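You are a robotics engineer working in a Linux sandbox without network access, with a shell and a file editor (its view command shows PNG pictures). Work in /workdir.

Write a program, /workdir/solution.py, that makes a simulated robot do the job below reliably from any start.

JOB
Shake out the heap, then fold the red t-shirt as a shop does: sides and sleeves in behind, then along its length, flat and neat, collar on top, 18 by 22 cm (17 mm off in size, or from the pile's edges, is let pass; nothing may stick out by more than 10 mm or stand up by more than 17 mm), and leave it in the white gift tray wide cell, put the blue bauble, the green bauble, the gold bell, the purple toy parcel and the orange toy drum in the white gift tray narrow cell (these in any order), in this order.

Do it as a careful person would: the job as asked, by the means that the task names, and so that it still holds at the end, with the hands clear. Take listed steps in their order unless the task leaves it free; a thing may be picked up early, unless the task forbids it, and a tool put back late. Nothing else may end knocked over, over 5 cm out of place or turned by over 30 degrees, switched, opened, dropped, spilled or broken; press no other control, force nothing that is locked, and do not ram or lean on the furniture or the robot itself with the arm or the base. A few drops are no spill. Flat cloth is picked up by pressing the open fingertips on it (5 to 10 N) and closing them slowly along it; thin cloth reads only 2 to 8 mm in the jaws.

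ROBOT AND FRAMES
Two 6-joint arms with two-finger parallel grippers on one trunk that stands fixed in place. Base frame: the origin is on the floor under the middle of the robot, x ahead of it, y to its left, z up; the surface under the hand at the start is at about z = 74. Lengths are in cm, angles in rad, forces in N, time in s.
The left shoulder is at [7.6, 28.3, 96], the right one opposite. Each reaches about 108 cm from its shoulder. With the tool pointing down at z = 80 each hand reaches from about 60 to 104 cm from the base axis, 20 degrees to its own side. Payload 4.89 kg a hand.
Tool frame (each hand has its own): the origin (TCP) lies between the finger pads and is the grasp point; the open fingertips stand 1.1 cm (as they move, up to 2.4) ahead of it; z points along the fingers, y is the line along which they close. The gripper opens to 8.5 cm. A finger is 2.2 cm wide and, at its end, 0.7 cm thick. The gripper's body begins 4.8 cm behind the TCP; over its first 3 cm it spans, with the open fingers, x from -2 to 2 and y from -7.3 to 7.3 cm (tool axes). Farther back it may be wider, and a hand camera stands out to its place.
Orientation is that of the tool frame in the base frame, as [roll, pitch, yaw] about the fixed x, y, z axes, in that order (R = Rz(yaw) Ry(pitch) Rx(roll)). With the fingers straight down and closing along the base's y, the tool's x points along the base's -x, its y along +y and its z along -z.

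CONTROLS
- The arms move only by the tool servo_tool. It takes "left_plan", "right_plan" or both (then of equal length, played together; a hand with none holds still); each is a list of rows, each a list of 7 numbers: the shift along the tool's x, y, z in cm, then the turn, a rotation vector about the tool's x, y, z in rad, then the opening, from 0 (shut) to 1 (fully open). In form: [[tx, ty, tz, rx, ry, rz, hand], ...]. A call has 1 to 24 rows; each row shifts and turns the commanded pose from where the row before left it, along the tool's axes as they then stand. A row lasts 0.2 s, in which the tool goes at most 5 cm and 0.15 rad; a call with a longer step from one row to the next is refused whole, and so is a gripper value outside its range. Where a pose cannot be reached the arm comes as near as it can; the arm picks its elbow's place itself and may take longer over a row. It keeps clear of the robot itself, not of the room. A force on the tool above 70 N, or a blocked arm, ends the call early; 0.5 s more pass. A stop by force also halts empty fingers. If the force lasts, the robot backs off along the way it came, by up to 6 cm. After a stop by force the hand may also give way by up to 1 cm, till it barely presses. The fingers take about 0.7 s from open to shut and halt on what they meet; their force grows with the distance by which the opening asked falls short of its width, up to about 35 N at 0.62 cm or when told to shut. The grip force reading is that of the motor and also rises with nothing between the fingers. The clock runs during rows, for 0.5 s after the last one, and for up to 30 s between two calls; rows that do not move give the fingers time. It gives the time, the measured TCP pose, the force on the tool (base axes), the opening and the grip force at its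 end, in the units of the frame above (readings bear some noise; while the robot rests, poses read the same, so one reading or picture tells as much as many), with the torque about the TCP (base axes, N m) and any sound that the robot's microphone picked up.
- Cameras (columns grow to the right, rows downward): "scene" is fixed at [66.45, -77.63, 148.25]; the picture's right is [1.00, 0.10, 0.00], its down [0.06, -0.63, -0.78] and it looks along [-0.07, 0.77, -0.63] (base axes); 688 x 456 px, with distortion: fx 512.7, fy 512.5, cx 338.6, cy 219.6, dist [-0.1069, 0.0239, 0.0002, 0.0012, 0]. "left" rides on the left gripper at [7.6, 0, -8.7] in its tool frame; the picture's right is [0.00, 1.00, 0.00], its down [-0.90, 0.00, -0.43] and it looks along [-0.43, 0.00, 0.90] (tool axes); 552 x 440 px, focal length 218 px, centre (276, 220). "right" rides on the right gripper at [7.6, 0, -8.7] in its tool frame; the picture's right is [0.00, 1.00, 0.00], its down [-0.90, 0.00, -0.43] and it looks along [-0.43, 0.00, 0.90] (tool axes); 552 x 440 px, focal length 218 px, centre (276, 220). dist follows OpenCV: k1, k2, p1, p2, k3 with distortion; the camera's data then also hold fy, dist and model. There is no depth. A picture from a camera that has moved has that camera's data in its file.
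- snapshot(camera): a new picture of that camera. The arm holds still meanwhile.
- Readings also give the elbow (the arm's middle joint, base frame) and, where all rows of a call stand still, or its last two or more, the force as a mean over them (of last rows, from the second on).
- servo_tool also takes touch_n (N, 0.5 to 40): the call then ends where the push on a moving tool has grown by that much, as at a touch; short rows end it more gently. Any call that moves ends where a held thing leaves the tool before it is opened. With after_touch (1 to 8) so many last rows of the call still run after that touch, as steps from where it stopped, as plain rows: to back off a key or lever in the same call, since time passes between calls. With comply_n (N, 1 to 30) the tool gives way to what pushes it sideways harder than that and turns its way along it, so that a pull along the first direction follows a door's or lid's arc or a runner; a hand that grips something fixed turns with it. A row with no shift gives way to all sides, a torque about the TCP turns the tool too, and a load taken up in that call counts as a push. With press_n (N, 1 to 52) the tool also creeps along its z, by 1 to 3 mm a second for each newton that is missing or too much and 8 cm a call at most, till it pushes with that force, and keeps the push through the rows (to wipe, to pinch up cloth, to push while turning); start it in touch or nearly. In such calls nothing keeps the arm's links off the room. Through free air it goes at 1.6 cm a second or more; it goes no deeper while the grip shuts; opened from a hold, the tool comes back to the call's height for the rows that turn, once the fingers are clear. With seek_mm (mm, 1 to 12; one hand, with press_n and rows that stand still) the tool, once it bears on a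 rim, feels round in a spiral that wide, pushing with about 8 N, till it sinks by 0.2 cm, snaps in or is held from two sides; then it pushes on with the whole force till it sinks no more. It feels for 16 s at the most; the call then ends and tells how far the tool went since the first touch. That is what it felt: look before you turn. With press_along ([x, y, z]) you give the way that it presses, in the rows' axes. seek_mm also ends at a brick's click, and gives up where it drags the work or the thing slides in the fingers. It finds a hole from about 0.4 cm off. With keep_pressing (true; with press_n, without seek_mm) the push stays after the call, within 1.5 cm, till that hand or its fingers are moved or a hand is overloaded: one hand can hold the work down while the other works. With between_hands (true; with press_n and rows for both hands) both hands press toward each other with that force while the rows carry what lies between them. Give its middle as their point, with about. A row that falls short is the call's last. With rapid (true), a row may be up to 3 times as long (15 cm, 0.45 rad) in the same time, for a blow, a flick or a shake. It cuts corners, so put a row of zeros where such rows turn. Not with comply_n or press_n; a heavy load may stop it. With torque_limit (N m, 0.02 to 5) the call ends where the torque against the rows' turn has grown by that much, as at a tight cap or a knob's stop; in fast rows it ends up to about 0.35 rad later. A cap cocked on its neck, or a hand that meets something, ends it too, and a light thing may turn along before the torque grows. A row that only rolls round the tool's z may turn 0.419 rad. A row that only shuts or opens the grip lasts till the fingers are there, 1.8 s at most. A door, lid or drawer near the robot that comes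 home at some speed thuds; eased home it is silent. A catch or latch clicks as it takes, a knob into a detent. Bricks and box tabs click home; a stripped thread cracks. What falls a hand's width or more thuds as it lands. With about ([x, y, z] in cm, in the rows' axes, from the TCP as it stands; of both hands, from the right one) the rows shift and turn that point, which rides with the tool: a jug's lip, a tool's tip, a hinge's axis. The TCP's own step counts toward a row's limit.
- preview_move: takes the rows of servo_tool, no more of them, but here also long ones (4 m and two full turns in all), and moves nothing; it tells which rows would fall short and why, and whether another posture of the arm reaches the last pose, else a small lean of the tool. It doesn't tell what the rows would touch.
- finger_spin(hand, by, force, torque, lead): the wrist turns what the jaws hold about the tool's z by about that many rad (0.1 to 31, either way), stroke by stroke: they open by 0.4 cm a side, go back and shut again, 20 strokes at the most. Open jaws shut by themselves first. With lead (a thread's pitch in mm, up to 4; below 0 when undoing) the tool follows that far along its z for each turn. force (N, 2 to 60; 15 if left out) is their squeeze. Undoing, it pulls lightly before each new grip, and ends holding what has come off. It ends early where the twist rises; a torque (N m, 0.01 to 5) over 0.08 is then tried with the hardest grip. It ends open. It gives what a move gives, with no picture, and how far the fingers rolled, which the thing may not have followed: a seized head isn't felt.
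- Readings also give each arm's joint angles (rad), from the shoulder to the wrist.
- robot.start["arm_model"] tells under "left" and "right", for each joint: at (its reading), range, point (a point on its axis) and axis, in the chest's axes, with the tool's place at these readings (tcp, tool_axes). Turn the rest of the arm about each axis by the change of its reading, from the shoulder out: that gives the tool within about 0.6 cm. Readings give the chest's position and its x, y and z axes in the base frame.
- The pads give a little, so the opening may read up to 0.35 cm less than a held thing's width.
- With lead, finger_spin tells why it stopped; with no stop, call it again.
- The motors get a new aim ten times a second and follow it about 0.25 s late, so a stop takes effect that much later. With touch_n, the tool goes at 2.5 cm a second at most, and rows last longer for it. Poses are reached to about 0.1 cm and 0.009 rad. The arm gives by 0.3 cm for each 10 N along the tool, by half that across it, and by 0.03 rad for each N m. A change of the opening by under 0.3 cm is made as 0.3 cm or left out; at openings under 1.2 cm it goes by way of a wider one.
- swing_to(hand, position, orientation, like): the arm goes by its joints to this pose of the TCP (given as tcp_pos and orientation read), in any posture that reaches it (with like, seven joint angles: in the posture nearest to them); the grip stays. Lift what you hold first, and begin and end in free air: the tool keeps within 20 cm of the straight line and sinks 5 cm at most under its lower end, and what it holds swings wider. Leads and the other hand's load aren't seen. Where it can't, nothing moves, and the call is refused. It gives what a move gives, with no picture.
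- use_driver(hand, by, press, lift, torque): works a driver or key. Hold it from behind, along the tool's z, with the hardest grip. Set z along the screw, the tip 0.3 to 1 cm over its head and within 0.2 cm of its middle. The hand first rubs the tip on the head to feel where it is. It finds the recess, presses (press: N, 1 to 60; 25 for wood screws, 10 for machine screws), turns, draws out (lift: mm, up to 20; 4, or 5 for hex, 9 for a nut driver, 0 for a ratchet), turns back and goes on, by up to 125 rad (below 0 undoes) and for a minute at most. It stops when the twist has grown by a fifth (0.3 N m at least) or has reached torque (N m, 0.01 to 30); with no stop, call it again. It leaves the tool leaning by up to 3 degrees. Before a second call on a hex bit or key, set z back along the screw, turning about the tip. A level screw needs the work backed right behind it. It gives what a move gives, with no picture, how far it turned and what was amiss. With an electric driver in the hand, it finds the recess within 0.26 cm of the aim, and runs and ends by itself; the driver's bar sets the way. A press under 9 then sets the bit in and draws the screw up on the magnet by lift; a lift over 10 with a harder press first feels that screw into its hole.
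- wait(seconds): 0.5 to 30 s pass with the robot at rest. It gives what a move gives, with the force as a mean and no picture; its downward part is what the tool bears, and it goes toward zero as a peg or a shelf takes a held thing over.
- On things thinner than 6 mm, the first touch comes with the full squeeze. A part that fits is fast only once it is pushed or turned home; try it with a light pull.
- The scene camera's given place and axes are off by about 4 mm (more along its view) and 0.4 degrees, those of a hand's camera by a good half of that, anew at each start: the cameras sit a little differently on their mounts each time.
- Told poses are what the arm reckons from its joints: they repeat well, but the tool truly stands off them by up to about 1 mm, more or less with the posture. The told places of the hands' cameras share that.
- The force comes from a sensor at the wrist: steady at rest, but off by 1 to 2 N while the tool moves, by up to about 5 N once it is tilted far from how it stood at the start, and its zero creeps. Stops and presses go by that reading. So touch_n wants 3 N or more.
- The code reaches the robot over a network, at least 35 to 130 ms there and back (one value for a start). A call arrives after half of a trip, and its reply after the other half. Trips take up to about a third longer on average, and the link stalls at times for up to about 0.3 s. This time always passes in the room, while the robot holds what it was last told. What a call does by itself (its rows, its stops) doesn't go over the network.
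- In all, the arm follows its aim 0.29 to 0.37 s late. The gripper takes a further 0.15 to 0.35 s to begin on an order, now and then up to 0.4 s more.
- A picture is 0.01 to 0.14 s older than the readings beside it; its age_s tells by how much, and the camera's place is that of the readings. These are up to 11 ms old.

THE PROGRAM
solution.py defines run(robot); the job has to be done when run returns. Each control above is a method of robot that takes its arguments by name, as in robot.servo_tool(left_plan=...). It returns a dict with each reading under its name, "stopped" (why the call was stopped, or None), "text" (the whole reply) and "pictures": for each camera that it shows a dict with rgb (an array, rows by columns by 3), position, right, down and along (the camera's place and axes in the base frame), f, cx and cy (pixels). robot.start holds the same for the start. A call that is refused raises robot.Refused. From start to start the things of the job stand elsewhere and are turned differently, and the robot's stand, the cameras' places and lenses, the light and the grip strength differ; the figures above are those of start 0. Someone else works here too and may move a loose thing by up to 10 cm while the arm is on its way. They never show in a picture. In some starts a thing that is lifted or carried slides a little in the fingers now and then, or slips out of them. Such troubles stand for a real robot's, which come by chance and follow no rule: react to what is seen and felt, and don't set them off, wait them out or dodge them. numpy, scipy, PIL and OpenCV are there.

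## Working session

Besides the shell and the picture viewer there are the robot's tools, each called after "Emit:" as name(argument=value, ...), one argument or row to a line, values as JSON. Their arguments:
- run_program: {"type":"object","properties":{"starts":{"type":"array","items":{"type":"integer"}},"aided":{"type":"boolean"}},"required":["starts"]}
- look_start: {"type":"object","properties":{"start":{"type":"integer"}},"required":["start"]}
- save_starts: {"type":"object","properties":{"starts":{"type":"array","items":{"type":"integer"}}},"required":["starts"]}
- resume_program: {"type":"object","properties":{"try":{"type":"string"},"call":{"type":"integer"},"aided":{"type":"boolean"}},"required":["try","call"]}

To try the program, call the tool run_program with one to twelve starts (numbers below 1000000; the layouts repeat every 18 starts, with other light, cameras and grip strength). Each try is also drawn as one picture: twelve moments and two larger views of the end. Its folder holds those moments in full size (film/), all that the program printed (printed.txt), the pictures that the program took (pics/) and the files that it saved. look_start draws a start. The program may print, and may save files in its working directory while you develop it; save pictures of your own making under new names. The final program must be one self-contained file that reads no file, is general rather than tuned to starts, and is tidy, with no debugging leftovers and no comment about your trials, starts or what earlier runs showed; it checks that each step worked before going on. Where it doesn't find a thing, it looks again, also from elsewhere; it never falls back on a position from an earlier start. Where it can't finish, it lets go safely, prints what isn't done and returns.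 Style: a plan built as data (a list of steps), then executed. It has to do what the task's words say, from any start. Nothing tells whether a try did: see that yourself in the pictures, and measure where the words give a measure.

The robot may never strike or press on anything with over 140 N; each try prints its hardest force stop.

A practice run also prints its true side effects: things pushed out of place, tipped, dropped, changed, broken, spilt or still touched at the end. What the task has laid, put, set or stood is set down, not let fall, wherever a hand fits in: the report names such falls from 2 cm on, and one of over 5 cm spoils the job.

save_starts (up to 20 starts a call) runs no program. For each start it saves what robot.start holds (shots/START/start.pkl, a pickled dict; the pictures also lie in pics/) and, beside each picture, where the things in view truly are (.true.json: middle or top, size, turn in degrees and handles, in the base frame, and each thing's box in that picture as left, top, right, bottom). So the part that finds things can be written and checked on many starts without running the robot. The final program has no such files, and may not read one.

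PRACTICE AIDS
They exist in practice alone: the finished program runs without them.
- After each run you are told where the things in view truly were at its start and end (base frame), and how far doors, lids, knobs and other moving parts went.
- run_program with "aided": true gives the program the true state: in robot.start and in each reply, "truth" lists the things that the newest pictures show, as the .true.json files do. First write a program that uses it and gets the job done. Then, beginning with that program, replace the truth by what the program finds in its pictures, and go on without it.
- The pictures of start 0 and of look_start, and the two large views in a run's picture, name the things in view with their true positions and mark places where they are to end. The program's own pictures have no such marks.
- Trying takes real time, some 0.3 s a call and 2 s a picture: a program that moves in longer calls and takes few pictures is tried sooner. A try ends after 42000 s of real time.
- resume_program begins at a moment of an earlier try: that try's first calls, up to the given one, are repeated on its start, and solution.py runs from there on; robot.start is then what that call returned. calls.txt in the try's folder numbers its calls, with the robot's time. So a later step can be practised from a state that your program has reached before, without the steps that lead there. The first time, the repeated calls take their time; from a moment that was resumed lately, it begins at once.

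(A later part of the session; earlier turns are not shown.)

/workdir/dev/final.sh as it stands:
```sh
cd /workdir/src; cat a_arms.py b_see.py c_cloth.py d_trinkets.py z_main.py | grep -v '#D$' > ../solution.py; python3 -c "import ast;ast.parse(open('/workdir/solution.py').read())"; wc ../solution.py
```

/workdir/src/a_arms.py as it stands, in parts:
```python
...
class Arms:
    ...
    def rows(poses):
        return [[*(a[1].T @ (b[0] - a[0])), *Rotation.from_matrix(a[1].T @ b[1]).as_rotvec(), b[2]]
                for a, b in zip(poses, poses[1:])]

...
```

```bash
cd /workdir; python3 dev/tab2.py '051_*'; cat dev/tab2.py; cat dev/p46.py; cat src/x_cycles.py; cat dev/xb.sh
```

```text
051_0   0.26                                 | 16.7 16.6 17.6 n 8.8 8.6 t2.3 | L22.0 W21.2 U18.8 20.7 18.8 16.5 h3.5(3.6) b1.1 j 1.3 1.1 0.8 -1
051_2   0.26                                 | 17.3 17.2 17.4 n 9.1 8.1 t2.7 | L21.5 W17.9 U17.8 17.5 17.9 17.1 h4.0(4.1) b1.2 j 0.0 0.1 1.1 -1
051_3   0.26                                 | 17.7 17.2 17.8 n 8.0 9.5 t2.3 | L22.0 W18.1 U17.6 17.6 17.8 16.9 h3.8(3.8) b1.1 j 0.3 0.2 0.6 -1
051_6   0.26                                 | 17.3 16.1 16.6 n 9.2 8.1 t2.9 | L21.6 W17.6 U17.0 16.8 17.2 16.4 h4.7(4.7) b1.5 j 0.3 0.3 1.2 -1
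051_8   0.26                                 | 16.8 17.0 17.1 n 9.2 8.6 t3.2 | L22.9 W20.4 U17.7 19.2 18.2 16.1 h4.1(4.2) b1.1 j 1.0 1.7 1.4 -1
051_10  0.26                                 | 17.4 17.0 17.1 n 8.7 8.8 t2.4 | L21.8 W20.2 U18.2 19.9 18.1 16.8 h3.6(3.5) b0.9 j 0.8 1.2 1.1 -1
051_11  0.26                                 | 17.0 16.6 16.9 n 9.4 8.2 t3.1 | L21.7 W17.7 U17.3 17.2 17.6 17.1 h4.4(4.4) b1.4 j 0.1 0.3 1.1 -1
051_12  0.26                                 | 17.3 17.8 18.1 n 9.0 8.3 t2.6 | L21.9 W18.5 U17.9 17.6 18.4 17.1 h4.3(4.4) b1.4 j 0.3 0.3 1.6 -1
051_13  0.26                                 | 17.3 16.2 16.4 n 8.3 9.3 t3.3 | L21.0 W16.8 U16.4 16.2 16.1 16.2 h4.3(4.4) b1.2 j 0.3 0.1 0.6 -1
051_15  0.26                                 | 16.8 16.7 17.1 n 9.0 8.2 t2.6 | L21.5 W17.7 U17.3 17.3 17.4 16.5 h3.7(3.6) b1.1 j 0.2 0.2 1.0 +1
051_16  0.26                                 | 15.6 15.6 17.1 n 8.4 8.9 t2.6 | L22.0 W16.5 U15.9 16.4 15.9 15.2 h3.7(3.7) b0.6 j 0.4 0.2 0.7 -1
import sys,glob,re,numpy as np
R=[]
for d in sorted(sum([glob.glob('/workdir/runs/'+g) for g in sys.argv[1:]],[]),key=lambda d:(d.split('/')[-1][:3],int(d.split('start')[1]))):
    try: L=open(d+'/log.txt').read().split('\n')
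    except: continue
    x={};last=None
    for l in L:
        if l.startswith('X '): x=eval(l[l.index('{'):])
        if 'TRUE' in l: last=l
        if l.startswith('fold') and 'left' in l: n1=float(l.split('neck to edge')[1].split()[0])
        if l.startswith('fold') and 'right' in l:
            strip=np.array(l.split('widths')[1].split('neck')[0].split(),float); n2=float(l.split('neck to edge')[1].split()[0]); st=float(last.split('top')[1].split()[0])-74 if last else 0
        if l.startswith('pile'):
            g=lambda k:float(l.split(' '+k+' ')[1].split()[0])
            w=np.array(l.split('widths')[1].split('height')[0].split(),float); j=eval(l.split('juts')[1].split('star')[0]); ax=eval(l.split('axis')[1])
            R.append(dict(run=d.split('/')[-1].replace('start',''),x=x,strip=strip,n1=n1,n2=n2,st=st,len=g('len'),width=g('width'),usual=g('usual'),w=w,h=g('height'),b=g('bulge'),j=j,ax=ax[0],true=float(last.split('top')[1].split()[0])-74.4 if last else 0))
if __name__=='__main__':
    for r in R:
        print(r['run'].ljust(7),' '.join(str(v).replace(' ','') for v in r['x'].values()).ljust(36),'|',' '.join('%.1f'%v for v in r['strip'][::2]),'n %.1f %.1f t%.1f'%(r['n1'],r['n2'],r['st']),'| L%.1f W%.1f U%.1f'%(r['len'],r['width'],r['usual']),' '.join('%.1f'%v for v in r['w'][::2]),'h%.1f(%.1f) b%.1f'%(r['h'],r['true'],r['b']),'j',' '.join('%.1f'%v for v in r['j'][:3]),'%+d'%round(r['ax']))
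exec(open('/workdir/dev/offline.py').read())
os.makedirs('/tmp/p',exist_ok=True); os.chdir('/tmp/p')
for d in sorted(glob.glob('/workdir/runs/%s'%sys.argv[1])):
    for k,(t,three,rs) in enumerate(piles(d)):
        P=[load(f) for f in three]; T=load(t)
        tray=Tray(T,P[2]['position'][:2]+(3,-3))
        ch=Chart(P[-1],tray.wide,(17,15),2.2,cell=0.1); sh=Shirt(ch,tray)
        white=sh.mask&~ch.red
        down=AHEAD*np.sign((ch.places[white].mean(0)-sh.centre)[0])
        p=Pile(P,tray,down)
        c=p.shirt.chart
        im=c.rgb[...,::-1].astype(np.uint8).copy(); im=np.clip(im*(150/np.median(im[p.shirt.mask][:,2])),0,255).astype(np.uint8)
        v=cv2.applyColorMap(np.clip(p.heights/5.2*255,0,255).astype(np.uint8),cv2.COLORMAP_TURBO); v[~p.shirt.mask]//=4
        out=np.vstack([im[25:-35,25:-25],v[25:-35,25:-25]]).copy()
        cv2.putText(out,'%s.%d h%.1f b%.1f'%(d[-4:],k,p.height,p.bulge),(3,15),0,0.5,(0,255,255),1)
        cv2.putText(out,'U%.1f W%.1f L%.1f'%(p.usual_width,p.width,p.length),(3,295),0,0.5,(0,255,255),1)
        cv2.putText(out,' '.join('%.1f'%j for j in p.juts),(3,555),0,0.5,(0,255,255),1)
        cv2.imwrite('%s_%d_%s.png'%(os.path.basename(d)[:3],k,d[-4:]),out); print(d[-4:],k,[os.path.basename(r) for r in rs])
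DEV_CLOCK, DEV_PASS = (100, 1200), True
PRINTS = {0: [66.45, -77.63, 148.25], 1: [2.86, -110.99, 156.15], 2: [76.55, 59.65, 170.06], 3: [89.07, -55.92, 166.11], 4: [20.03, -75.02, 150.97], 5: [55.11, -82.34, 142.94], 6: [24.76, -79.05, 150.33], 7: [-4.88, -95.22, 168.35], 8: [81.52, 57.56, 174.39], 9: [13.43, 50.12, 171.25], 10: [31.3, -68.12, 152.17], 11: [4.78, -81.32, 149.97], 12: [91.65, -69.34, 151.74], 13: [95.89, 64.79, 149.96], 14: [6.87, 47.88, 166.15], 15: [33.39, -92.15, 149.72], 16: [27.61, -115.3, 166.12], 17: [25.2, 74.5, 139.44]}
X = {}
X.update(VARIANT)
def settings(k, cycle, folder):
    i = X["starts"].index(k)
    values = {n: np.array(v) if n == "STRIP_WIDTHS" else v for n, v in X["sets"][(i + X.get("shift", 1) * cycle) % len(X["sets"])].items()}
    globals().update(values); folder.splay = SPLAY
    log("X", k, cycle, {n: np.round(v, 3).tolist() for n, v in values.items()})
def DEVPLAN(plan, work, folder, packer):
    here = np.array(work.robot.start["pictures"]["scene"]["position"])
    k = min(PRINTS, key=lambda k: np.linalg.norm(here - PRINTS[k]))
    steps = plan[:1]
    for cycle in range(X.get("cycles", 1)):
        steps += [Step("set%d" % cycle, settings, (k, cycle, folder), "", 0)]
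        steps += [s._replace(name=s.name + str(cycle), back_to=s.back_to + str(cycle)) for s in plan[1:6]]
    return steps
# usage: xb.sh "python dict of variant" [x file]
cd /workdir/src; (cat a_arms.py b_see.py c_cloth.py d_trinkets.py z_main.py dbg.py; sed "s/^X.update(VARIANT)/VARIANT = $1; X.update(VARIANT)/" ${2:-x_last.py}) > ../solution.py; python3 -c "import ast;ast.parse(open('/workdir/solution.py').read())"
```

```bash
cd /workdir; bash dev/final.sh; grep -h "left the tool" runs/0[34]*/log.txt runs/05*/log.txt | cut -c1-150 | sort | uniq -c | sort -rn | head -20; ls runs/051_start0; cat dev/mont.py; python3 dev/mont.py 4 1.0 $(for d in 0 2 3 6 8 10 11 12 13 15 16; do ls runs/051_start$d/dbg_*.png | tail -1; done)
```

```text
 1313  8226 69176 ../solution.py
      2    STOP stopped in row 4 (right hand): the held thing left the tool; the commanded pose is now the measured one
      2    STOP stopped in row 1 (left hand): the held thing left the tool; the commanded pose is now the measured one
      1 TROUBLE t=184 fold it into the wide cell0 the left hand stopped 4 cm short (stopped in row 4 (left hand): the held thing left the tool; the commanded 
      1    STOP stopped in row 4 (left hand): the held thing left the tool; the commanded pose is now the measured one
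      1    STOP stopped in row 22 (right hand): the held thing left the tool; the commanded pose is now the measured one
      1    STOP stopped in row 12 (left hand): the held thing left the tool; the commanded pose is now the measured one
      1    STOP stopped in row 1 (right hand): the held thing left the tool; the commanded pose is now the measured one
calls.txt
dbg_01.png
dbg_02.png
dbg_03.png
dbg_04.png
film
film.png
log.txt
pics
pile_05.png
printed.txt
solution.py
import sys,cv2,numpy as np,os
def mont(files,out='pics/m.png',cols=3,scale=1.0):
    ims=[]
    for f in files:
        im=cv2.imread(f) if isinstance(f,str) else f
        if scale!=1: im=cv2.resize(im,None,fx=scale,fy=scale,interpolation=cv2.INTER_AREA if scale<1 else cv2.INTER_CUBIC)
        if isinstance(f,str): im=cv2.putText(im.copy(),'/'.join(f.split('/')[-3:]).replace('/pics','').replace('.png',''),(4,14),0,0.45,(0,255,255),1)
        ims.append(im)
    H=max(i.shape[0] for i in ims);W=max(i.shape[1] for i in ims)
    cols=min(cols,len(ims)); rows=-(-len(ims)//cols)
    M=np.zeros((rows*H,cols*W,3),np.uint8)
    for k,i in enumerate(ims): M[k//cols*H:k//cols*H+i.shape[0],k%cols*W:k%cols*W+i.shape[1]]=i
    cv2.imwrite(out,M)
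if __name__=='__main__':
    mont(sys.argv[3:],cols=int(sys.argv[1]),scale=float(sys.argv[2]))
```

View /workdir/pics/m.png

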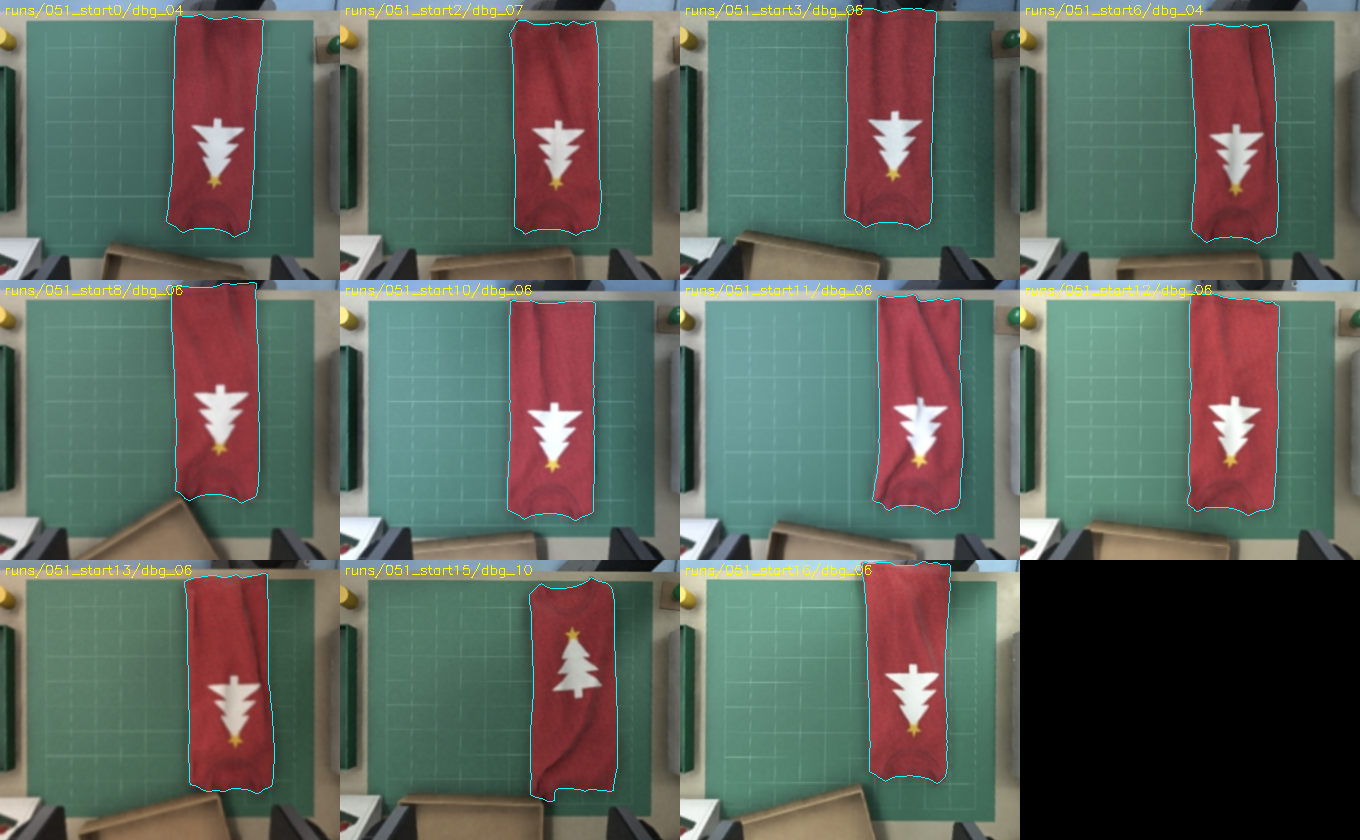

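```bash
cd /workdir; python3 -c "
import cv2;print(cv2.imread('runs/051_start0/pile_05.png').shape)"; python3 dev/mont.py 3 0.8 $(for d in 0 2 3 6 8 10 11 12 13 15 16; do ls runs/051_start$d/pile_*.png | tail -1; done)
```

```text
(560, 250, 3)
```

View /workdir/pics/m.png

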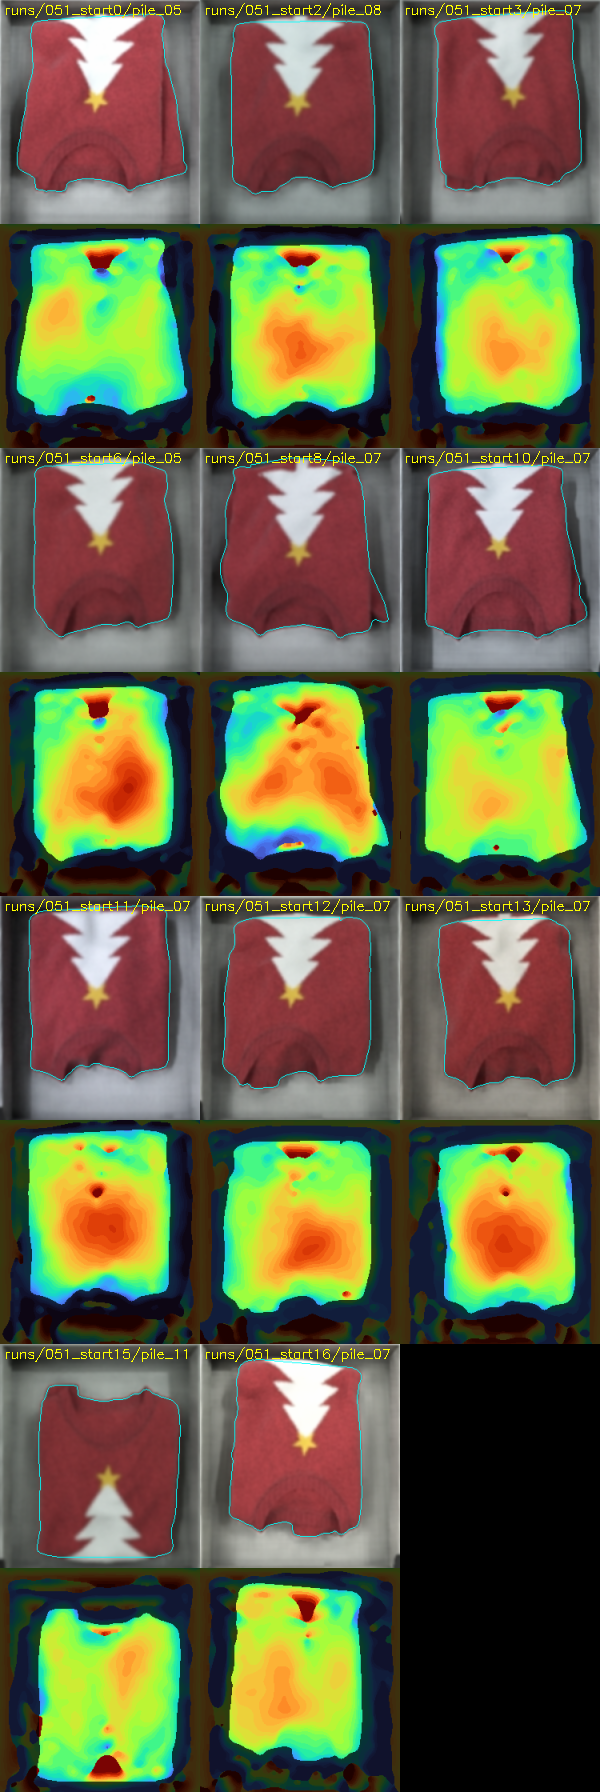

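```bash
cd /workdir; python3 dev/tab2.py '04[2-57-9]_*' '050_*' | cut -c1-175 | awk '{print}' | sed 's/  */ /g'
```

```text
042_0 [17.2,17.2] 2.0 0.4 1.5 0.35 4.3 | 15.9 16.7 18.1 n 9.0 7.7 t3.2 | L22.2 W16.6 U16.0 15.8 16.1 16.2 h4.2(4.4) b1.1 j 0.2 0.4 1.5 -1
042_0 [16.6,16.4] 4.5 -0.4 0.0 0.0 3.2 | 16.5 16.7 16.7 n 8.3 8.6 t3.3 | L21.9 W19.1 U17.9 18.7 17.6 15.6 h4.3(4.4) b1.5 j 0.6 0.6 0.3 +1
042_0 [17.2,17.2] 2.0 -0.4 0.0 0.35 5.3 | 16.8 17.1 17.3 n 8.5 8.0 t2.6 | L21.6 W17.1 U16.0 16.0 15.5 16.1 h4.1(4.3) b1.2 j 0.9 0.2 0.7 +1
042_3 [16.6,17.2] 4.5 -0.4 1.5 0.35 5.3 | 16.6 16.8 18.2 n 7.7 9.0 t2.3 | L21.7 W16.6 U16.4 15.9 16.4 16.1 h3.8(3.9) b0.9 j 0.1 0.1 0.6 -1
042_3 [17.2,16.4] 2.0 0.4 0.0 0.0 4.3 | 17.2 17.2 17.2 n 8.0 9.6 t2.9 | L21.9 W18.5 U18.1 18.1 18.4 17.1 h4.0(4.2) b1.2 j 0.2 0.2 0.4 -1
042_3 [16.6,17.2] 4.5 -0.4 1.5 0.35 3.2 | 15.3 15.8 17.6 n 8.2 8.7 t3.2 | L21.9 W15.7 U15.1 15.3 15.0 15.0 h4.8(4.9) b1.5 j 0.3 0.3 1.0 -1
042_4 [17.2,16.4] 4.5 0.4 0.0 0.35 4.3 | 17.2 16.3 16.7 n 8.4 9.4 t3.5 | L21.3 W18.7 U17.3 18.6 16.9 16.8 h4.5(4.7) b1.9 j 0.6 0.8 0.6 -1
042_6 [16.6,17.2] 2.0 0.4 1.5 0.0 3.2 | 17.2 16.5 17.3 n 8.9 7.4 t3.0 | L21.7 W20.6 U19.0 20.4 18.8 16.5 h4.1(4.0) b1.2 j 0.9 0.7 0.9 -1
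042_6 [17.2,16.4] 4.5 -0.4 0.0 0.35 5.3 | 16.1 15.7 16.6 n 8.7 7.7 t2.7 | L21.7 W16.1 U15.7 16.1 15.6 15.3 h4.0(4.0) b1.1 j 0.3 0.1 0.7 -1
042_6 [17.2,16.4] 4.5 0.4 1.5 0.0 4.3 | 16.4 16.3 16.8 n 8.6 7.8 t3.7 | L21.6 W18.1 U17.6 17.1 17.8 15.8 h4.0(4.0) b0.8 j 0.2 0.3 1.7 +1
042_7 [16.6,16.4] 4.5 -0.4 1.5 0.35 4.3 | 17.1 16.7 16.9 n 8.6 7.5 t3.1 | L21.7 W18.0 U17.6 17.2 17.8 17.3 h5.1(5.1) b2.2 j 0.2 0.2 1.1 -1
042_7 [17.2,17.2] 2.0 0.4 0.0 0.0 5.3 | 16.9 16.2 17.0 n 8.8 7.9 t2.8 | L21.8 W19.4 U18.2 19.1 18.0 16.3 h3.6(3.7) b0.8 j 0.8 0.4 0.7 +1
042_7 [16.6,16.4] 2.0 -0.4 0.0 0.0 3.2 | 16.4 16.3 16.3 n 8.6 7.8 t2.7 | L21.8 W19.9 U18.5 19.7 18.3 15.9 h3.6(3.7) b0.9 j 0.6 0.8 1.1 +1
042_10 [16.6,16.4] 2.0 0.4 0.0 0.35 4.3 | 17.0 16.1 16.2 n 8.4 8.3 t2.4 | L21.1 W16.3 U15.8 15.2 15.7 15.7 h5.0(5.2) b1.9 j 0.2 0.3 0.5 -1
042_10 [17.2,17.2] 4.5 -0.4 1.5 0.0 5.3 | 17.1 17.1 18.7 n 8.3 8.5 t3.2 | L21.5 W18.6 U17.9 18.5 17.9 16.0 h3.6(3.7) b1.1 j 0.3 0.4 0.9 -1
042_10 [17.2,17.2] 4.5 -0.4 0.0 0.0 3.2 | 17.4 17.0 17.1 n 8.4 9.0 t2.6 | L22.4 W20.0 U18.5 18.6 18.9 16.5 h3.2(3.2) b0.9 j 0.9 0.6 0.8 +1
042_12 [17.2,16.4] 2.0 -0.4 1.5 0.0 5.3 | 16.9 16.0 16.1 n 8.1 8.0 t4.6 | L22.8 W17.2 U15.6 14.8 15.8 15.5 h5.6(5.7) b2.4 j 0.9 0.7 0.9 -1
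042_12 [16.6,17.2] 4.5 0.4 0.0 0.35 4.3 | 16.2 16.3 16.9 n 8.3 8.4 t2.5 | L22.3 W16.9 U16.0 14.4 16.1 15.6 h4.0(4.3) b1.2 j 0.4 0.5 0.9 +1
042_12 [17.2,16.4] 4.5 0.4 0.0 0.35 3.2 | 16.4 16.3 15.6 n 8.6 8.0 t3.0 | L21.6 W16.6 U15.9 16.2 15.7 15.6 h4.2(4.2) b1.4 j 0.6 0.1 0.4 +1
042_13 [17.2,17.2] 2.0 -0.4 0.0 0.35 3.2 | 17.6 16.9 17.1 n 8.3 9.0 t2.8 | L22.2 W17.0 U16.6 16.6 16.8 16.1 h4.7(4.6) b1.5 j 0.2 0.2 1.2 -1
042_13 [16.6,16.4] 4.5 0.4 1.5 0.0 5.3 | 16.5 16.3 17.1 n 8.1 8.6 t2.9 | L21.9 W20.4 U18.3 20.2 18.2 16.1 h3.8(3.8) b1.5 j 1.0 1.1 0.9 -1
042_13 [17.2,16.4] 2.0 -0.4 1.5 0.0 4.3 | 18.1 17.4 16.1 n 9.2 7.8 t3.7 | L22.0 W18.5 U17.7 15.2 18.1 16.6 h4.4(4.5) b1.8 j 0.6 0.2 0.3 +1
042_14 [17.2,17.2] 4.5 -0.4 0.0 0.0 4.3 | 18.1 16.9 16.5 n 8.2 9.1 t2.6 | L21.6 W19.5 U17.9 19.2 17.7 15.8 h3.5(3.5) b1.1 j 1.0 0.6 0.8 -1
042_14 [16.6,16.4] 2.0 0.4 1.5 0.35 3.2 | 16.1 15.6 16.1 n 8.5 7.8 t2.6 | L20.7 W16.7 U16.2 16.3 16.2 15.2 h4.5(4.5) b1.2 j 0.3 0.2 0.8 -1
042_14 [17.2,17.2] 2.0 0.4 1.5 0.35 5.3 | 18.2 17.9 18.1 n 8.9 8.4 t3.1 | L21.5 W19.0 U18.4 18.0 18.7 17.8 h3.5(3.7) b0.6 j 0.3 0.3 1.4 -1
042_15 [16.6,17.2] 4.5 0.4 0.0 0.0 4.3 | 16.1 15.9 16.7 n 8.0 8.3 t3.3 | L21.9 W20.7 U18.1 19.2 18.3 15.8 h3.8(3.9) b1.1 j 1.5 1.1 0.5 +1
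042_16 [17.2,16.4] 4.5 0.4 1.5 0.0 3.2 | 16.7 16.1 16.5 n 8.4 8.5 t3.1 | L22.1 W20.0 U17.8 19.8 17.3 15.5 h3.8(3.9) b1.1 j 1.0 1.2 0.7 -1
042_16 [16.6,17.2] 2.0 -0.4 0.0 0.35 4.3 | 16.1 16.0 16.8 n 8.4 8.2 t3.0 | L20.2 W16.5 U15.6 15.3 15.7 15.7 h4.8(4.9) b0.9 j 0.4 0.5 0.8 -1
042_16 [16.6,17.2] 4.5 0.4 0.0 0.0 5.3 | 16.3 16.7 17.4 n 8.7 8.1 t3.0 | L22.1 W19.9 U18.1 18.7 18.0 15.7 h3.8(4.0) b1.4 j 1.0 0.8 0.8 +1
042_17 [16.6,16.4] 2.0 -0.4 0.0 0.0 5.3 | 15.6 15.5 16.1 n 7.6 8.7 t2.7 | L21.7 W18.2 U16.9 18.0 16.7 14.1 h4.1(4.2) b1.4 j 0.6 0.7 1.1 -1
042_17 [17.2,17.2] 4.5 0.4 1.5 0.35 3.2 | 16.3 16.5 17.5 n 8.3 8.6 t2.8 | L21.3 W17.7 U16.9 17.5 17.1 15.9 h4.1(4.0) b1.2 j 0.5 0.3 0.8 -1
042_17 [16.6,17.2] 2.0 0.4 1.5 0.0 4.3 | 16.3 16.3 17.8 n 8.1 8.0 t2.6 | L22.2 W20.8 U18.9 20.4 18.7 16.1 h3.1(3.2) b0.9 j 1.1 0.8 0.6 +1
043_0 0.2 [18.0,17.7] 4.3 | 17.9 17.7 17.3 n 9.3 7.9 t2.5 | L22.5 W19.5 U18.3 18.5 18.6 17.3 h4.0(3.9) b1.1 j 0.6 0.6 1.3 -1
043_0 0.28 [18.4,18.1] 4.3 | 18.7 17.3 17.9 n 8.9 9.2 t3.8 | L21.1 W18.2 U17.8 17.4 17.9 17.9 h5.0(5.2) b2.1 j 0.2 0.2 0.6 -1
043_1 0.28 [18.4,18.1] 4.3 | 18.4 18.2 18.1 n 9.2 9.1 t2.3 | L22.2 W19.8 U18.1 19.5 18.0 17.4 h3.8(3.9) b1.4 j 0.7 1.0 1.3 -1
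043_1 0.36 [18.7,18.4] 4.3 | 19.0 17.2 17.9 n 8.8 9.2 t3.3 | L21.7 W19.3 U18.5 18.9 18.7 17.0 h4.7(4.8) b2.1 j 0.4 0.4 1.3 -1
043_2 0.36 [18.7,18.4] 4.3 | 19.1 18.1 18.7 n 9.4 9.1 t2.5 | L21.6 W20.0 U19.1 19.8 18.8 18.4 h4.3(4.3) b1.5 j 0.3 0.6 0.9 -1
043_2 0.2 [18.0,17.7] 5.3 | 17.9 17.7 17.3 n 8.8 9.0 t2.2 | L22.6 W20.8 U19.5 19.2 20.0 17.7 h3.1(3.8) b0.8 j 0.7 0.6 0.4 +1
043_4 0.2 [18.0,17.7] 5.3 | 18.3 17.9 18.4 n 8.8 9.1 t2.6 | L21.9 W19.6 U18.7 18.8 18.9 17.2 h3.6(3.8) b0.9 j 0.4 0.5 1.0 -1
043_4 0.28 [18.4,18.1] 5.3 | 18.9 17.8 17.4 n 9.1 9.4 t3.4 | L21.9 W19.8 U18.6 16.9 19.4 17.6 h4.2(4.3) b1.2 j 0.9 0.3 0.7 +1
043_5 0.28 [18.4,18.1] 5.3 | 19.4 18.6 18.7 n 9.4 9.2 t2.3 | L22.1 W20.8 U20.0 20.1 20.3 19.2 h4.2(4.9) b1.6 j 0.4 0.4 0.6 -1
043_8 0.36 [18.7,18.4] 5.3 | 19.6 18.7 18.4 n 9.3 9.5 t3.2 | L20.7 W22.1 U19.6 21.8 19.6 18.3 h4.3(4.5) b1.4 j 1.4 1.1 1.0 -1
043_8 0.2 [18.0,17.7] 4.3 | 17.8 15.5 18.1 n 9.4 7.9 t3.8 | L22.1 W19.9 U18.0 19.3 18.0 15.7 h4.4(4.5) b1.6 j 0.4 1.5 0.9 -1
043_9 0.2 [18.0,17.7] 4.3 | 17.9 17.5 17.4 n 9.1 8.5 t3.0 | L21.5 W19.3 U18.2 19.2 18.2 16.9 h4.0(3.9) b1.5 j 0.3 0.8 0.7 -1
043_9 0.28 [18.4,18.1] 4.3 | 18.5 17.7 17.3 n 9.8 8.2 t2.4 | L22.6 W19.1 U18.0 16.6 18.4 17.6 h3.9(3.8) b1.2 j 0.3 0.8 0.9 -1
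043_11 0.28 [18.4,18.1] 4.3 | 17.9 17.9 17.9 n 9.7 9.1 t2.6 | L22.1 W20.4 U18.8 19.9 19.0 18.0 h3.8(3.8) b1.1 j 1.3 0.3 0.9 -1
043_11 0.36 [18.7,18.4] 4.3 | 18.4 17.4 17.9 n 9.2 8.7 t3.0 | L21.3 W19.2 U18.2 18.7 18.4 17.1 h5.0(5.0) b1.8 j 0.8 0.2 0.5 +1
043_13 0.36 [18.7,18.4] 4.3 | 19.2 19.3 18.2 n 9.4 9.6 t2.8 | L22.0 W20.0 U19.5 19.3 19.7 18.8 h4.1(4.1) b1.5 j 0.2 0.3 1.3 -1
043_13 0.2 [18.0,17.7] 5.3 | 18.4 17.5 17.1 n 8.1 9.2 t3.4 | L21.1 W17.6 U16.4 16.0 16.1 16.3 h4.4(4.4) b1.2 j 1.0 0.2 0.3 +1
043_14 0.2 [18.0,17.7] 5.3 | 18.5 17.7 18.0 n 8.6 9.1 t2.3 | L21.4 W18.3 U17.7 17.9 17.8 17.0 h3.7(3.7) b1.2 j 0.4 0.2 1.0 -1
043_14 0.28 [18.4,18.1] 5.3 | 18.6 18.1 18.7 n 8.8 9.7 t2.4 | L22.4 W19.1 U18.3 16.1 18.5 17.5 h3.6(3.6) b1.1 j 0.5 0.3 1.1 +1
043_15 0.28 [18.4,18.1] 5.3 | 18.3 18.5 17.9 n 9.2 9.2 t3.0 | L22.3 W19.3 U18.6 19.1 18.4 18.1 h3.9(4.4) b0.9 j 0.4 0.3 1.0 -1
043_15 0.36 [18.7,18.4] 5.3 | 18.7 18.5 18.9 n 9.3 9.5 t2.9 | L21.8 W18.5 U17.9 16.1 17.9 18.1 h4.5(4.9) b1.6 j 0.2 0.4 0.9 -1
043_17 0.36 [18.7,18.4] 5.3 | 18.9 18.9 18.6 n 9.8 9.1 t2.2 | L22.3 W18.7 U18.4 18.1 18.3 18.4 h4.2(4.5) b1.4 j 0.2 0.1 1.0 -1
043_17 0.2 [18.0,17.7] 4.3 | 17.5 17.5 17.2 n 8.9 8.9 t2.2 | L22.3 W18.6 U18.1 17.4 18.3 17.4 h3.0(3.3) b0.6 j 0.2 0.3 0.4 -1
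045_0 | 17.5 17.5 17.2 n 9.2 8.9 t2.2 | L19.1 W20.7 U18.4 17.7 19.0 15.4 h5.5(5.7) b1.8 j 1.5 0.7 0.5 -1
049_0 0.24 [17.3,17.5] 3.2 | 17.3 17.1 17.1 n 8.9 8.2 t2.5 | L21.8 W18.3 U17.4 17.9 17.7 16.7 h4.7(4.6) b1.6 j 0.6 0.3 1.3 -1
049_2 0.26 [17.3,17.5] 2.3 | 16.7 16.5 17.0 n 8.7 8.1 t3.6 | L22.6 W21.3 U18.8 20.9 18.7 16.5 h4.1(4.4) b1.2 j 0.6 1.9 0.9 -1
049_3 0.24 [17.3,17.5] 3.2 | 17.1 17.1 17.7 n 8.6 9.2 t3.8 | L21.0 W19.9 U18.6 18.6 19.1 16.7 h5.2(5.1) b1.9 j 0.3 1.0 0.4 -1
049_8 0.26 [17.3,17.5] 2.3 | 16.1 16.3 17.9 n 9.4 7.9 t3.1 | L21.8 W18.5 U17.3 17.9 17.3 15.8 h4.4(4.6) b1.6 j 0.6 0.6 1.2 -1
049_10 0.24 [17.3,17.5] 3.2 | 17.7 17.6 17.6 n 8.7 9.0 t2.9 | L21.6 W19.7 U18.8 18.4 19.1 17.5 h4.1(4.1) b1.2 j 0.5 0.4 1.2 -1
049_11 0.26 [17.3,17.5] 2.3 | 15.4 15.4 16.7 n 9.0 8.0 t3.0 | L22.1 W18.3 U17.3 18.1 17.0 15.4 h4.0(4.1) b1.2 j 0.6 0.4 0.9 -1
049_12 0.24 [17.3,17.5] 3.2 | 17.3 17.1 18.1 n 8.8 8.2 t3.0 | L21.7 W17.4 U17.0 17.0 17.1 16.8 h4.4(4.4) b1.5 j 0.2 0.2 0.9 -1
049_13 0.26 [17.3,17.5] 2.3 | 17.5 17.2 17.4 n 8.3 9.6 t2.8 | L22.3 W18.2 U17.5 17.4 17.5 16.7 h3.7(3.8) b1.1 j 0.3 0.4 0.9 +1
049_14 0.24 [17.3,17.5] 3.2 | 17.5 17.9 18.0 n 8.8 8.8 t2.6 | L22.8 W19.3 U18.3 19.1 18.4 17.1 h3.1(3.4) b0.6 j 0.5 0.5 1.3 -1
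049_15 0.26 [17.3,17.5] 2.3 | 17.1 17.1 18.3 n 8.8 8.9 t2.7 | L21.8 W19.8 U19.0 19.2 19.2 17.8 h4.2(4.0) b1.4 j 0.4 0.4 1.1 -1
049_16 0.24 [17.3,17.5] 3.2 | 16.8 16.6 17.4 n 9.0 8.4 t2.8 | L22.1 W18.7 U17.4 17.6 17.6 15.9 h3.3(3.4) b0.8 j 0.5 0.8 0.7 -1
049_17 0.26 [17.3,17.5] 2.3 | 17.7 17.4 16.7 n 8.8 8.9 t3.8 | L23.2 W19.4 U18.5 15.0 18.9 16.9 h4.8(4.8) b1.5 j 0.7 0.2 2.8 -1
050_0 0.26 | 15.5 13.9 15.7 n 9.6 6.5 t3.4 | L21.3 W16.0 U14.9 15.8 14.8 14.4 h4.5(4.5) b1.2 j 0.6 0.5 0.7 -1
050_2 0.26 | 15.4 14.7 12.8 n 8.8 8.2 t3.2 | L21.9 W16.3 U15.1 15.4 15.2 14.3 h4.4(4.3) b1.5 j 1.0 0.2 0.6 -1
050_3 0.26 | 14.6 14.7 16.7 n 8.5 10.7 t2.9 | L22.8 W18.3 U16.3 16.0 16.9 15.0 h4.6(4.8) b1.2 j 1.5 0.5 2.2 -1
050_5 0.26 | 15.8 14.5 12.1 n 8.6 10.6 t3.4 | L22.3 W17.5 U15.9 15.9 16.4 15.0 h3.9(3.9) b1.1 j 1.4 0.2 0.6 -1
050_6 0.26 | 15.2 13.9 12.3 n 9.3 7.1 t3.4 | L21.2 W15.3 U14.7 15.0 14.7 14.3 h4.5(4.5) b1.2 j 0.3 0.3 0.9 -1
050_7 0.26 | 15.5 12.5 11.5 n 8.7 8.7 t2.7 | L21.7 W15.1 U14.4 15.0 14.1 13.6 h4.2(4.2) b0.9 j 0.4 0.3 0.3 -1
050_8 0.26 | 15.7 15.1 16.1 n 9.2 7.7 t4.3 | L21.9 W17.6 U15.8 15.7 16.1 14.8 h4.7(4.8) b1.9 j 0.4 1.4 0.7 -1
050_9 0.26 | 13.7 13.8 14.1 n 9.2 8.2 t4.4 | L21.3 W16.4 U14.6 14.0 15.8 13.7 h4.9(4.8) b1.8 j 1.6 0.2 1.7 -1
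050_10 0.26 | 15.9 14.5 16.0 n 8.9 8.7 t3.4 | L21.4 W16.4 U15.8 15.8 15.9 14.8 h4.6(4.6) b1.1 j 0.3 0.3 1.2 -1
050_11 0.26 | 15.6 14.9 15.3 n 9.1 6.9 t4.1 | L23.1 W17.1 U15.8 16.2 16.0 14.8 h4.8(4.7) b1.4 j 0.9 0.4 0.7 -1
050_12 0.26 | 13.6 14.1 15.8 n 9.3 7.9 t3.0 | L22.5 W17.1 U14.6 13.2 14.6 13.9 h4.1(4.1) b0.9 j 1.8 0.7 1.8 -1
050_17 0.26 | 15.1 15.5 16.6 n 8.5 9.7 t2.9 | L22.2 W16.7 U15.8 15.5 15.9 15.1 h4.0(4.0) b1.2 j 0.7 0.2 0.9 -1
```

```bash
cd /workdir; cat > dev/flare.py <<'E'
import cv2,glob,numpy as np,sys
out=[]
for f in sorted(sum([glob.glob('/workdir/runs/%s/pile_*.png'%g) for g in sys.argv[1:]],[])):
    im=cv2.imread(f)[:280].astype(int); b,g,r=im[...,0],im[...,1],im[...,2]
    cy=((b>240)&(g>240)&(r<20)).astype(np.uint8)
    cs,_=cv2.findContours(cy,cv2.RETR_EXTERNAL,cv2.CHAIN_APPROX_NONE)
    if not cs: continue
    m=np.zeros_like(cy); cv2.drawContours(m,[max(cs,key=cv2.contourArea)],0,1,-1)
    st=(r>1.35*b)&(g>1.25*b)&(g>0.7*r)&(m>0)
    if st.sum()<20: continue
    sy,sx=np.argwhere(st).mean(0); rows=np.where(m.any(1))[0]
    wy=np.argwhere((b>0.8*r)&(r>110)&(m>0)&(cy==0))[:,0].mean()
    fold,way=(rows[0],1) if wy<sy else (rows[-1],-1)
    def e(d):
        c=np.where(m[int(fold+way*d)])[0]; return np.array([sx-c[0],c[-1]-sx])/10
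    a,c=e(35),np.max([e(d) for d in (140,160,180)],0)
    out.append([*a,*c]); print(f.split('/')[-2],way,'fold R/L %.1f %.1f collar R/L %.1f %.1f'%(*a,*c))
out=np.array(out); print(out.mean(0).round(2),out.std(0).round(2),(out[:,2:]>10.2).sum(0))
E
python3 dev/flare.py '043_*' '049_*' '051_*'
```

```text
043_start0 1 fold R/L 6.9 10.3 collar R/L 8.9 10.7
043_start0 1 fold R/L 8.4 9.5 collar R/L 7.9 9.9
043_start1 1 fold R/L 8.9 8.5 collar R/L 9.6 9.8
043_start1 1 fold R/L 7.9 9.1 collar R/L 9.6 9.7
043_start11 1 fold R/L 8.7 9.3 collar R/L 9.9 10.5
043_start11 -1 fold R/L 8.7 8.2 collar R/L 8.9 10.2
043_start13 1 fold R/L 9.1 9.8 collar R/L 9.8 10.0
043_start13 -1 fold R/L 8.6 7.5 collar R/L 8.9 8.7
043_start14 1 fold R/L 7.9 9.1 collar R/L 9.2 8.9
043_start14 -1 fold R/L 9.6 7.9 collar R/L 9.7 9.2
043_start15 1 fold R/L 9.1 9.2 collar R/L 10.5 8.8
043_start15 1 fold R/L 8.4 9.8 collar R/L 8.8 8.8
043_start17 1 fold R/L 8.7 9.7 collar R/L 9.1 9.5
043_start17 1 fold R/L 8.3 9.1 collar R/L 9.7 9.1
043_start2 1 fold R/L 9.1 9.3 collar R/L 10.5 9.5
043_start2 -1 fold R/L 8.4 9.3 collar R/L 10.4 10.3
043_start4 1 fold R/L 8.1 9.1 collar R/L 9.7 9.8
043_start4 -1 fold R/L 8.9 8.7 collar R/L 9.6 10.2
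043_start5 1 fold R/L 8.9 10.3 collar R/L 10.5 10.5
043_start8 1 fold R/L 8.2 9.7 collar R/L 9.6 12.4
043_start8 1 fold R/L 6.7 9.2 collar R/L 8.0 11.9
043_start9 1 fold R/L 8.1 8.8 collar R/L 9.4 9.9
043_start9 1 fold R/L 7.8 9.9 collar R/L 8.3 10.6
049_start0 1 fold R/L 7.6 9.2 collar R/L 8.3 9.9
049_start10 1 fold R/L 9.3 8.1 collar R/L 10.5 9.2
049_start11 1 fold R/L 7.1 8.4 collar R/L 8.7 9.7
049_start12 1 fold R/L 8.1 8.5 collar R/L 8.3 9.0
049_start13 -1 fold R/L 8.8 7.8 collar R/L 9.8 8.4
049_start14 1 fold R/L 7.9 9.3 collar R/L 10.0 9.4
049_start15 1 fold R/L 9.0 8.8 collar R/L 9.7 10.2
049_start16 1 fold R/L 7.3 8.6 collar R/L 9.1 9.7
049_start17 1 fold R/L 8.3 8.8 collar R/L 9.1 10.4
049_start2 1 fold R/L 7.3 9.3 collar R/L 9.1 12.1
049_start3 1 fold R/L 7.7 9.0 collar R/L 9.4 10.5
049_start8 1 fold R/L 7.4 8.2 collar R/L 8.9 9.5
051_start0 1 fold R/L 8.1 8.4 collar R/L 9.9 10.9
051_start10 1 fold R/L 8.7 8.0 collar R/L 9.1 10.9
051_start11 1 fold R/L 8.4 8.7 collar R/L 8.2 9.0
051_start12 1 fold R/L 7.2 9.8 collar R/L 8.7 9.8
051_start13 1 fold R/L 8.7 7.6 collar R/L 8.0 8.3
051_start15 -1 fold R/L 8.5 7.9 collar R/L 8.7 9.0
051_start16 1 fold R/L 8.5 6.7 collar R/L 9.4 7.1
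051_start2 1 fold R/L 8.2 9.0 collar R/L 8.3 9.6
051_start3 1 fold R/L 9.6 7.5 collar R/L 9.7 8.5
051_start6 1 fold R/L 8.2 8.2 collar R/L 8.4 9.0
051_start8 1 fold R/L 8.3 7.9 collar R/L 9.8 10.7
[8.29 8.81 9.25 9.78] [0.67 0.79 0.71 0.99] [ 5 15]
```

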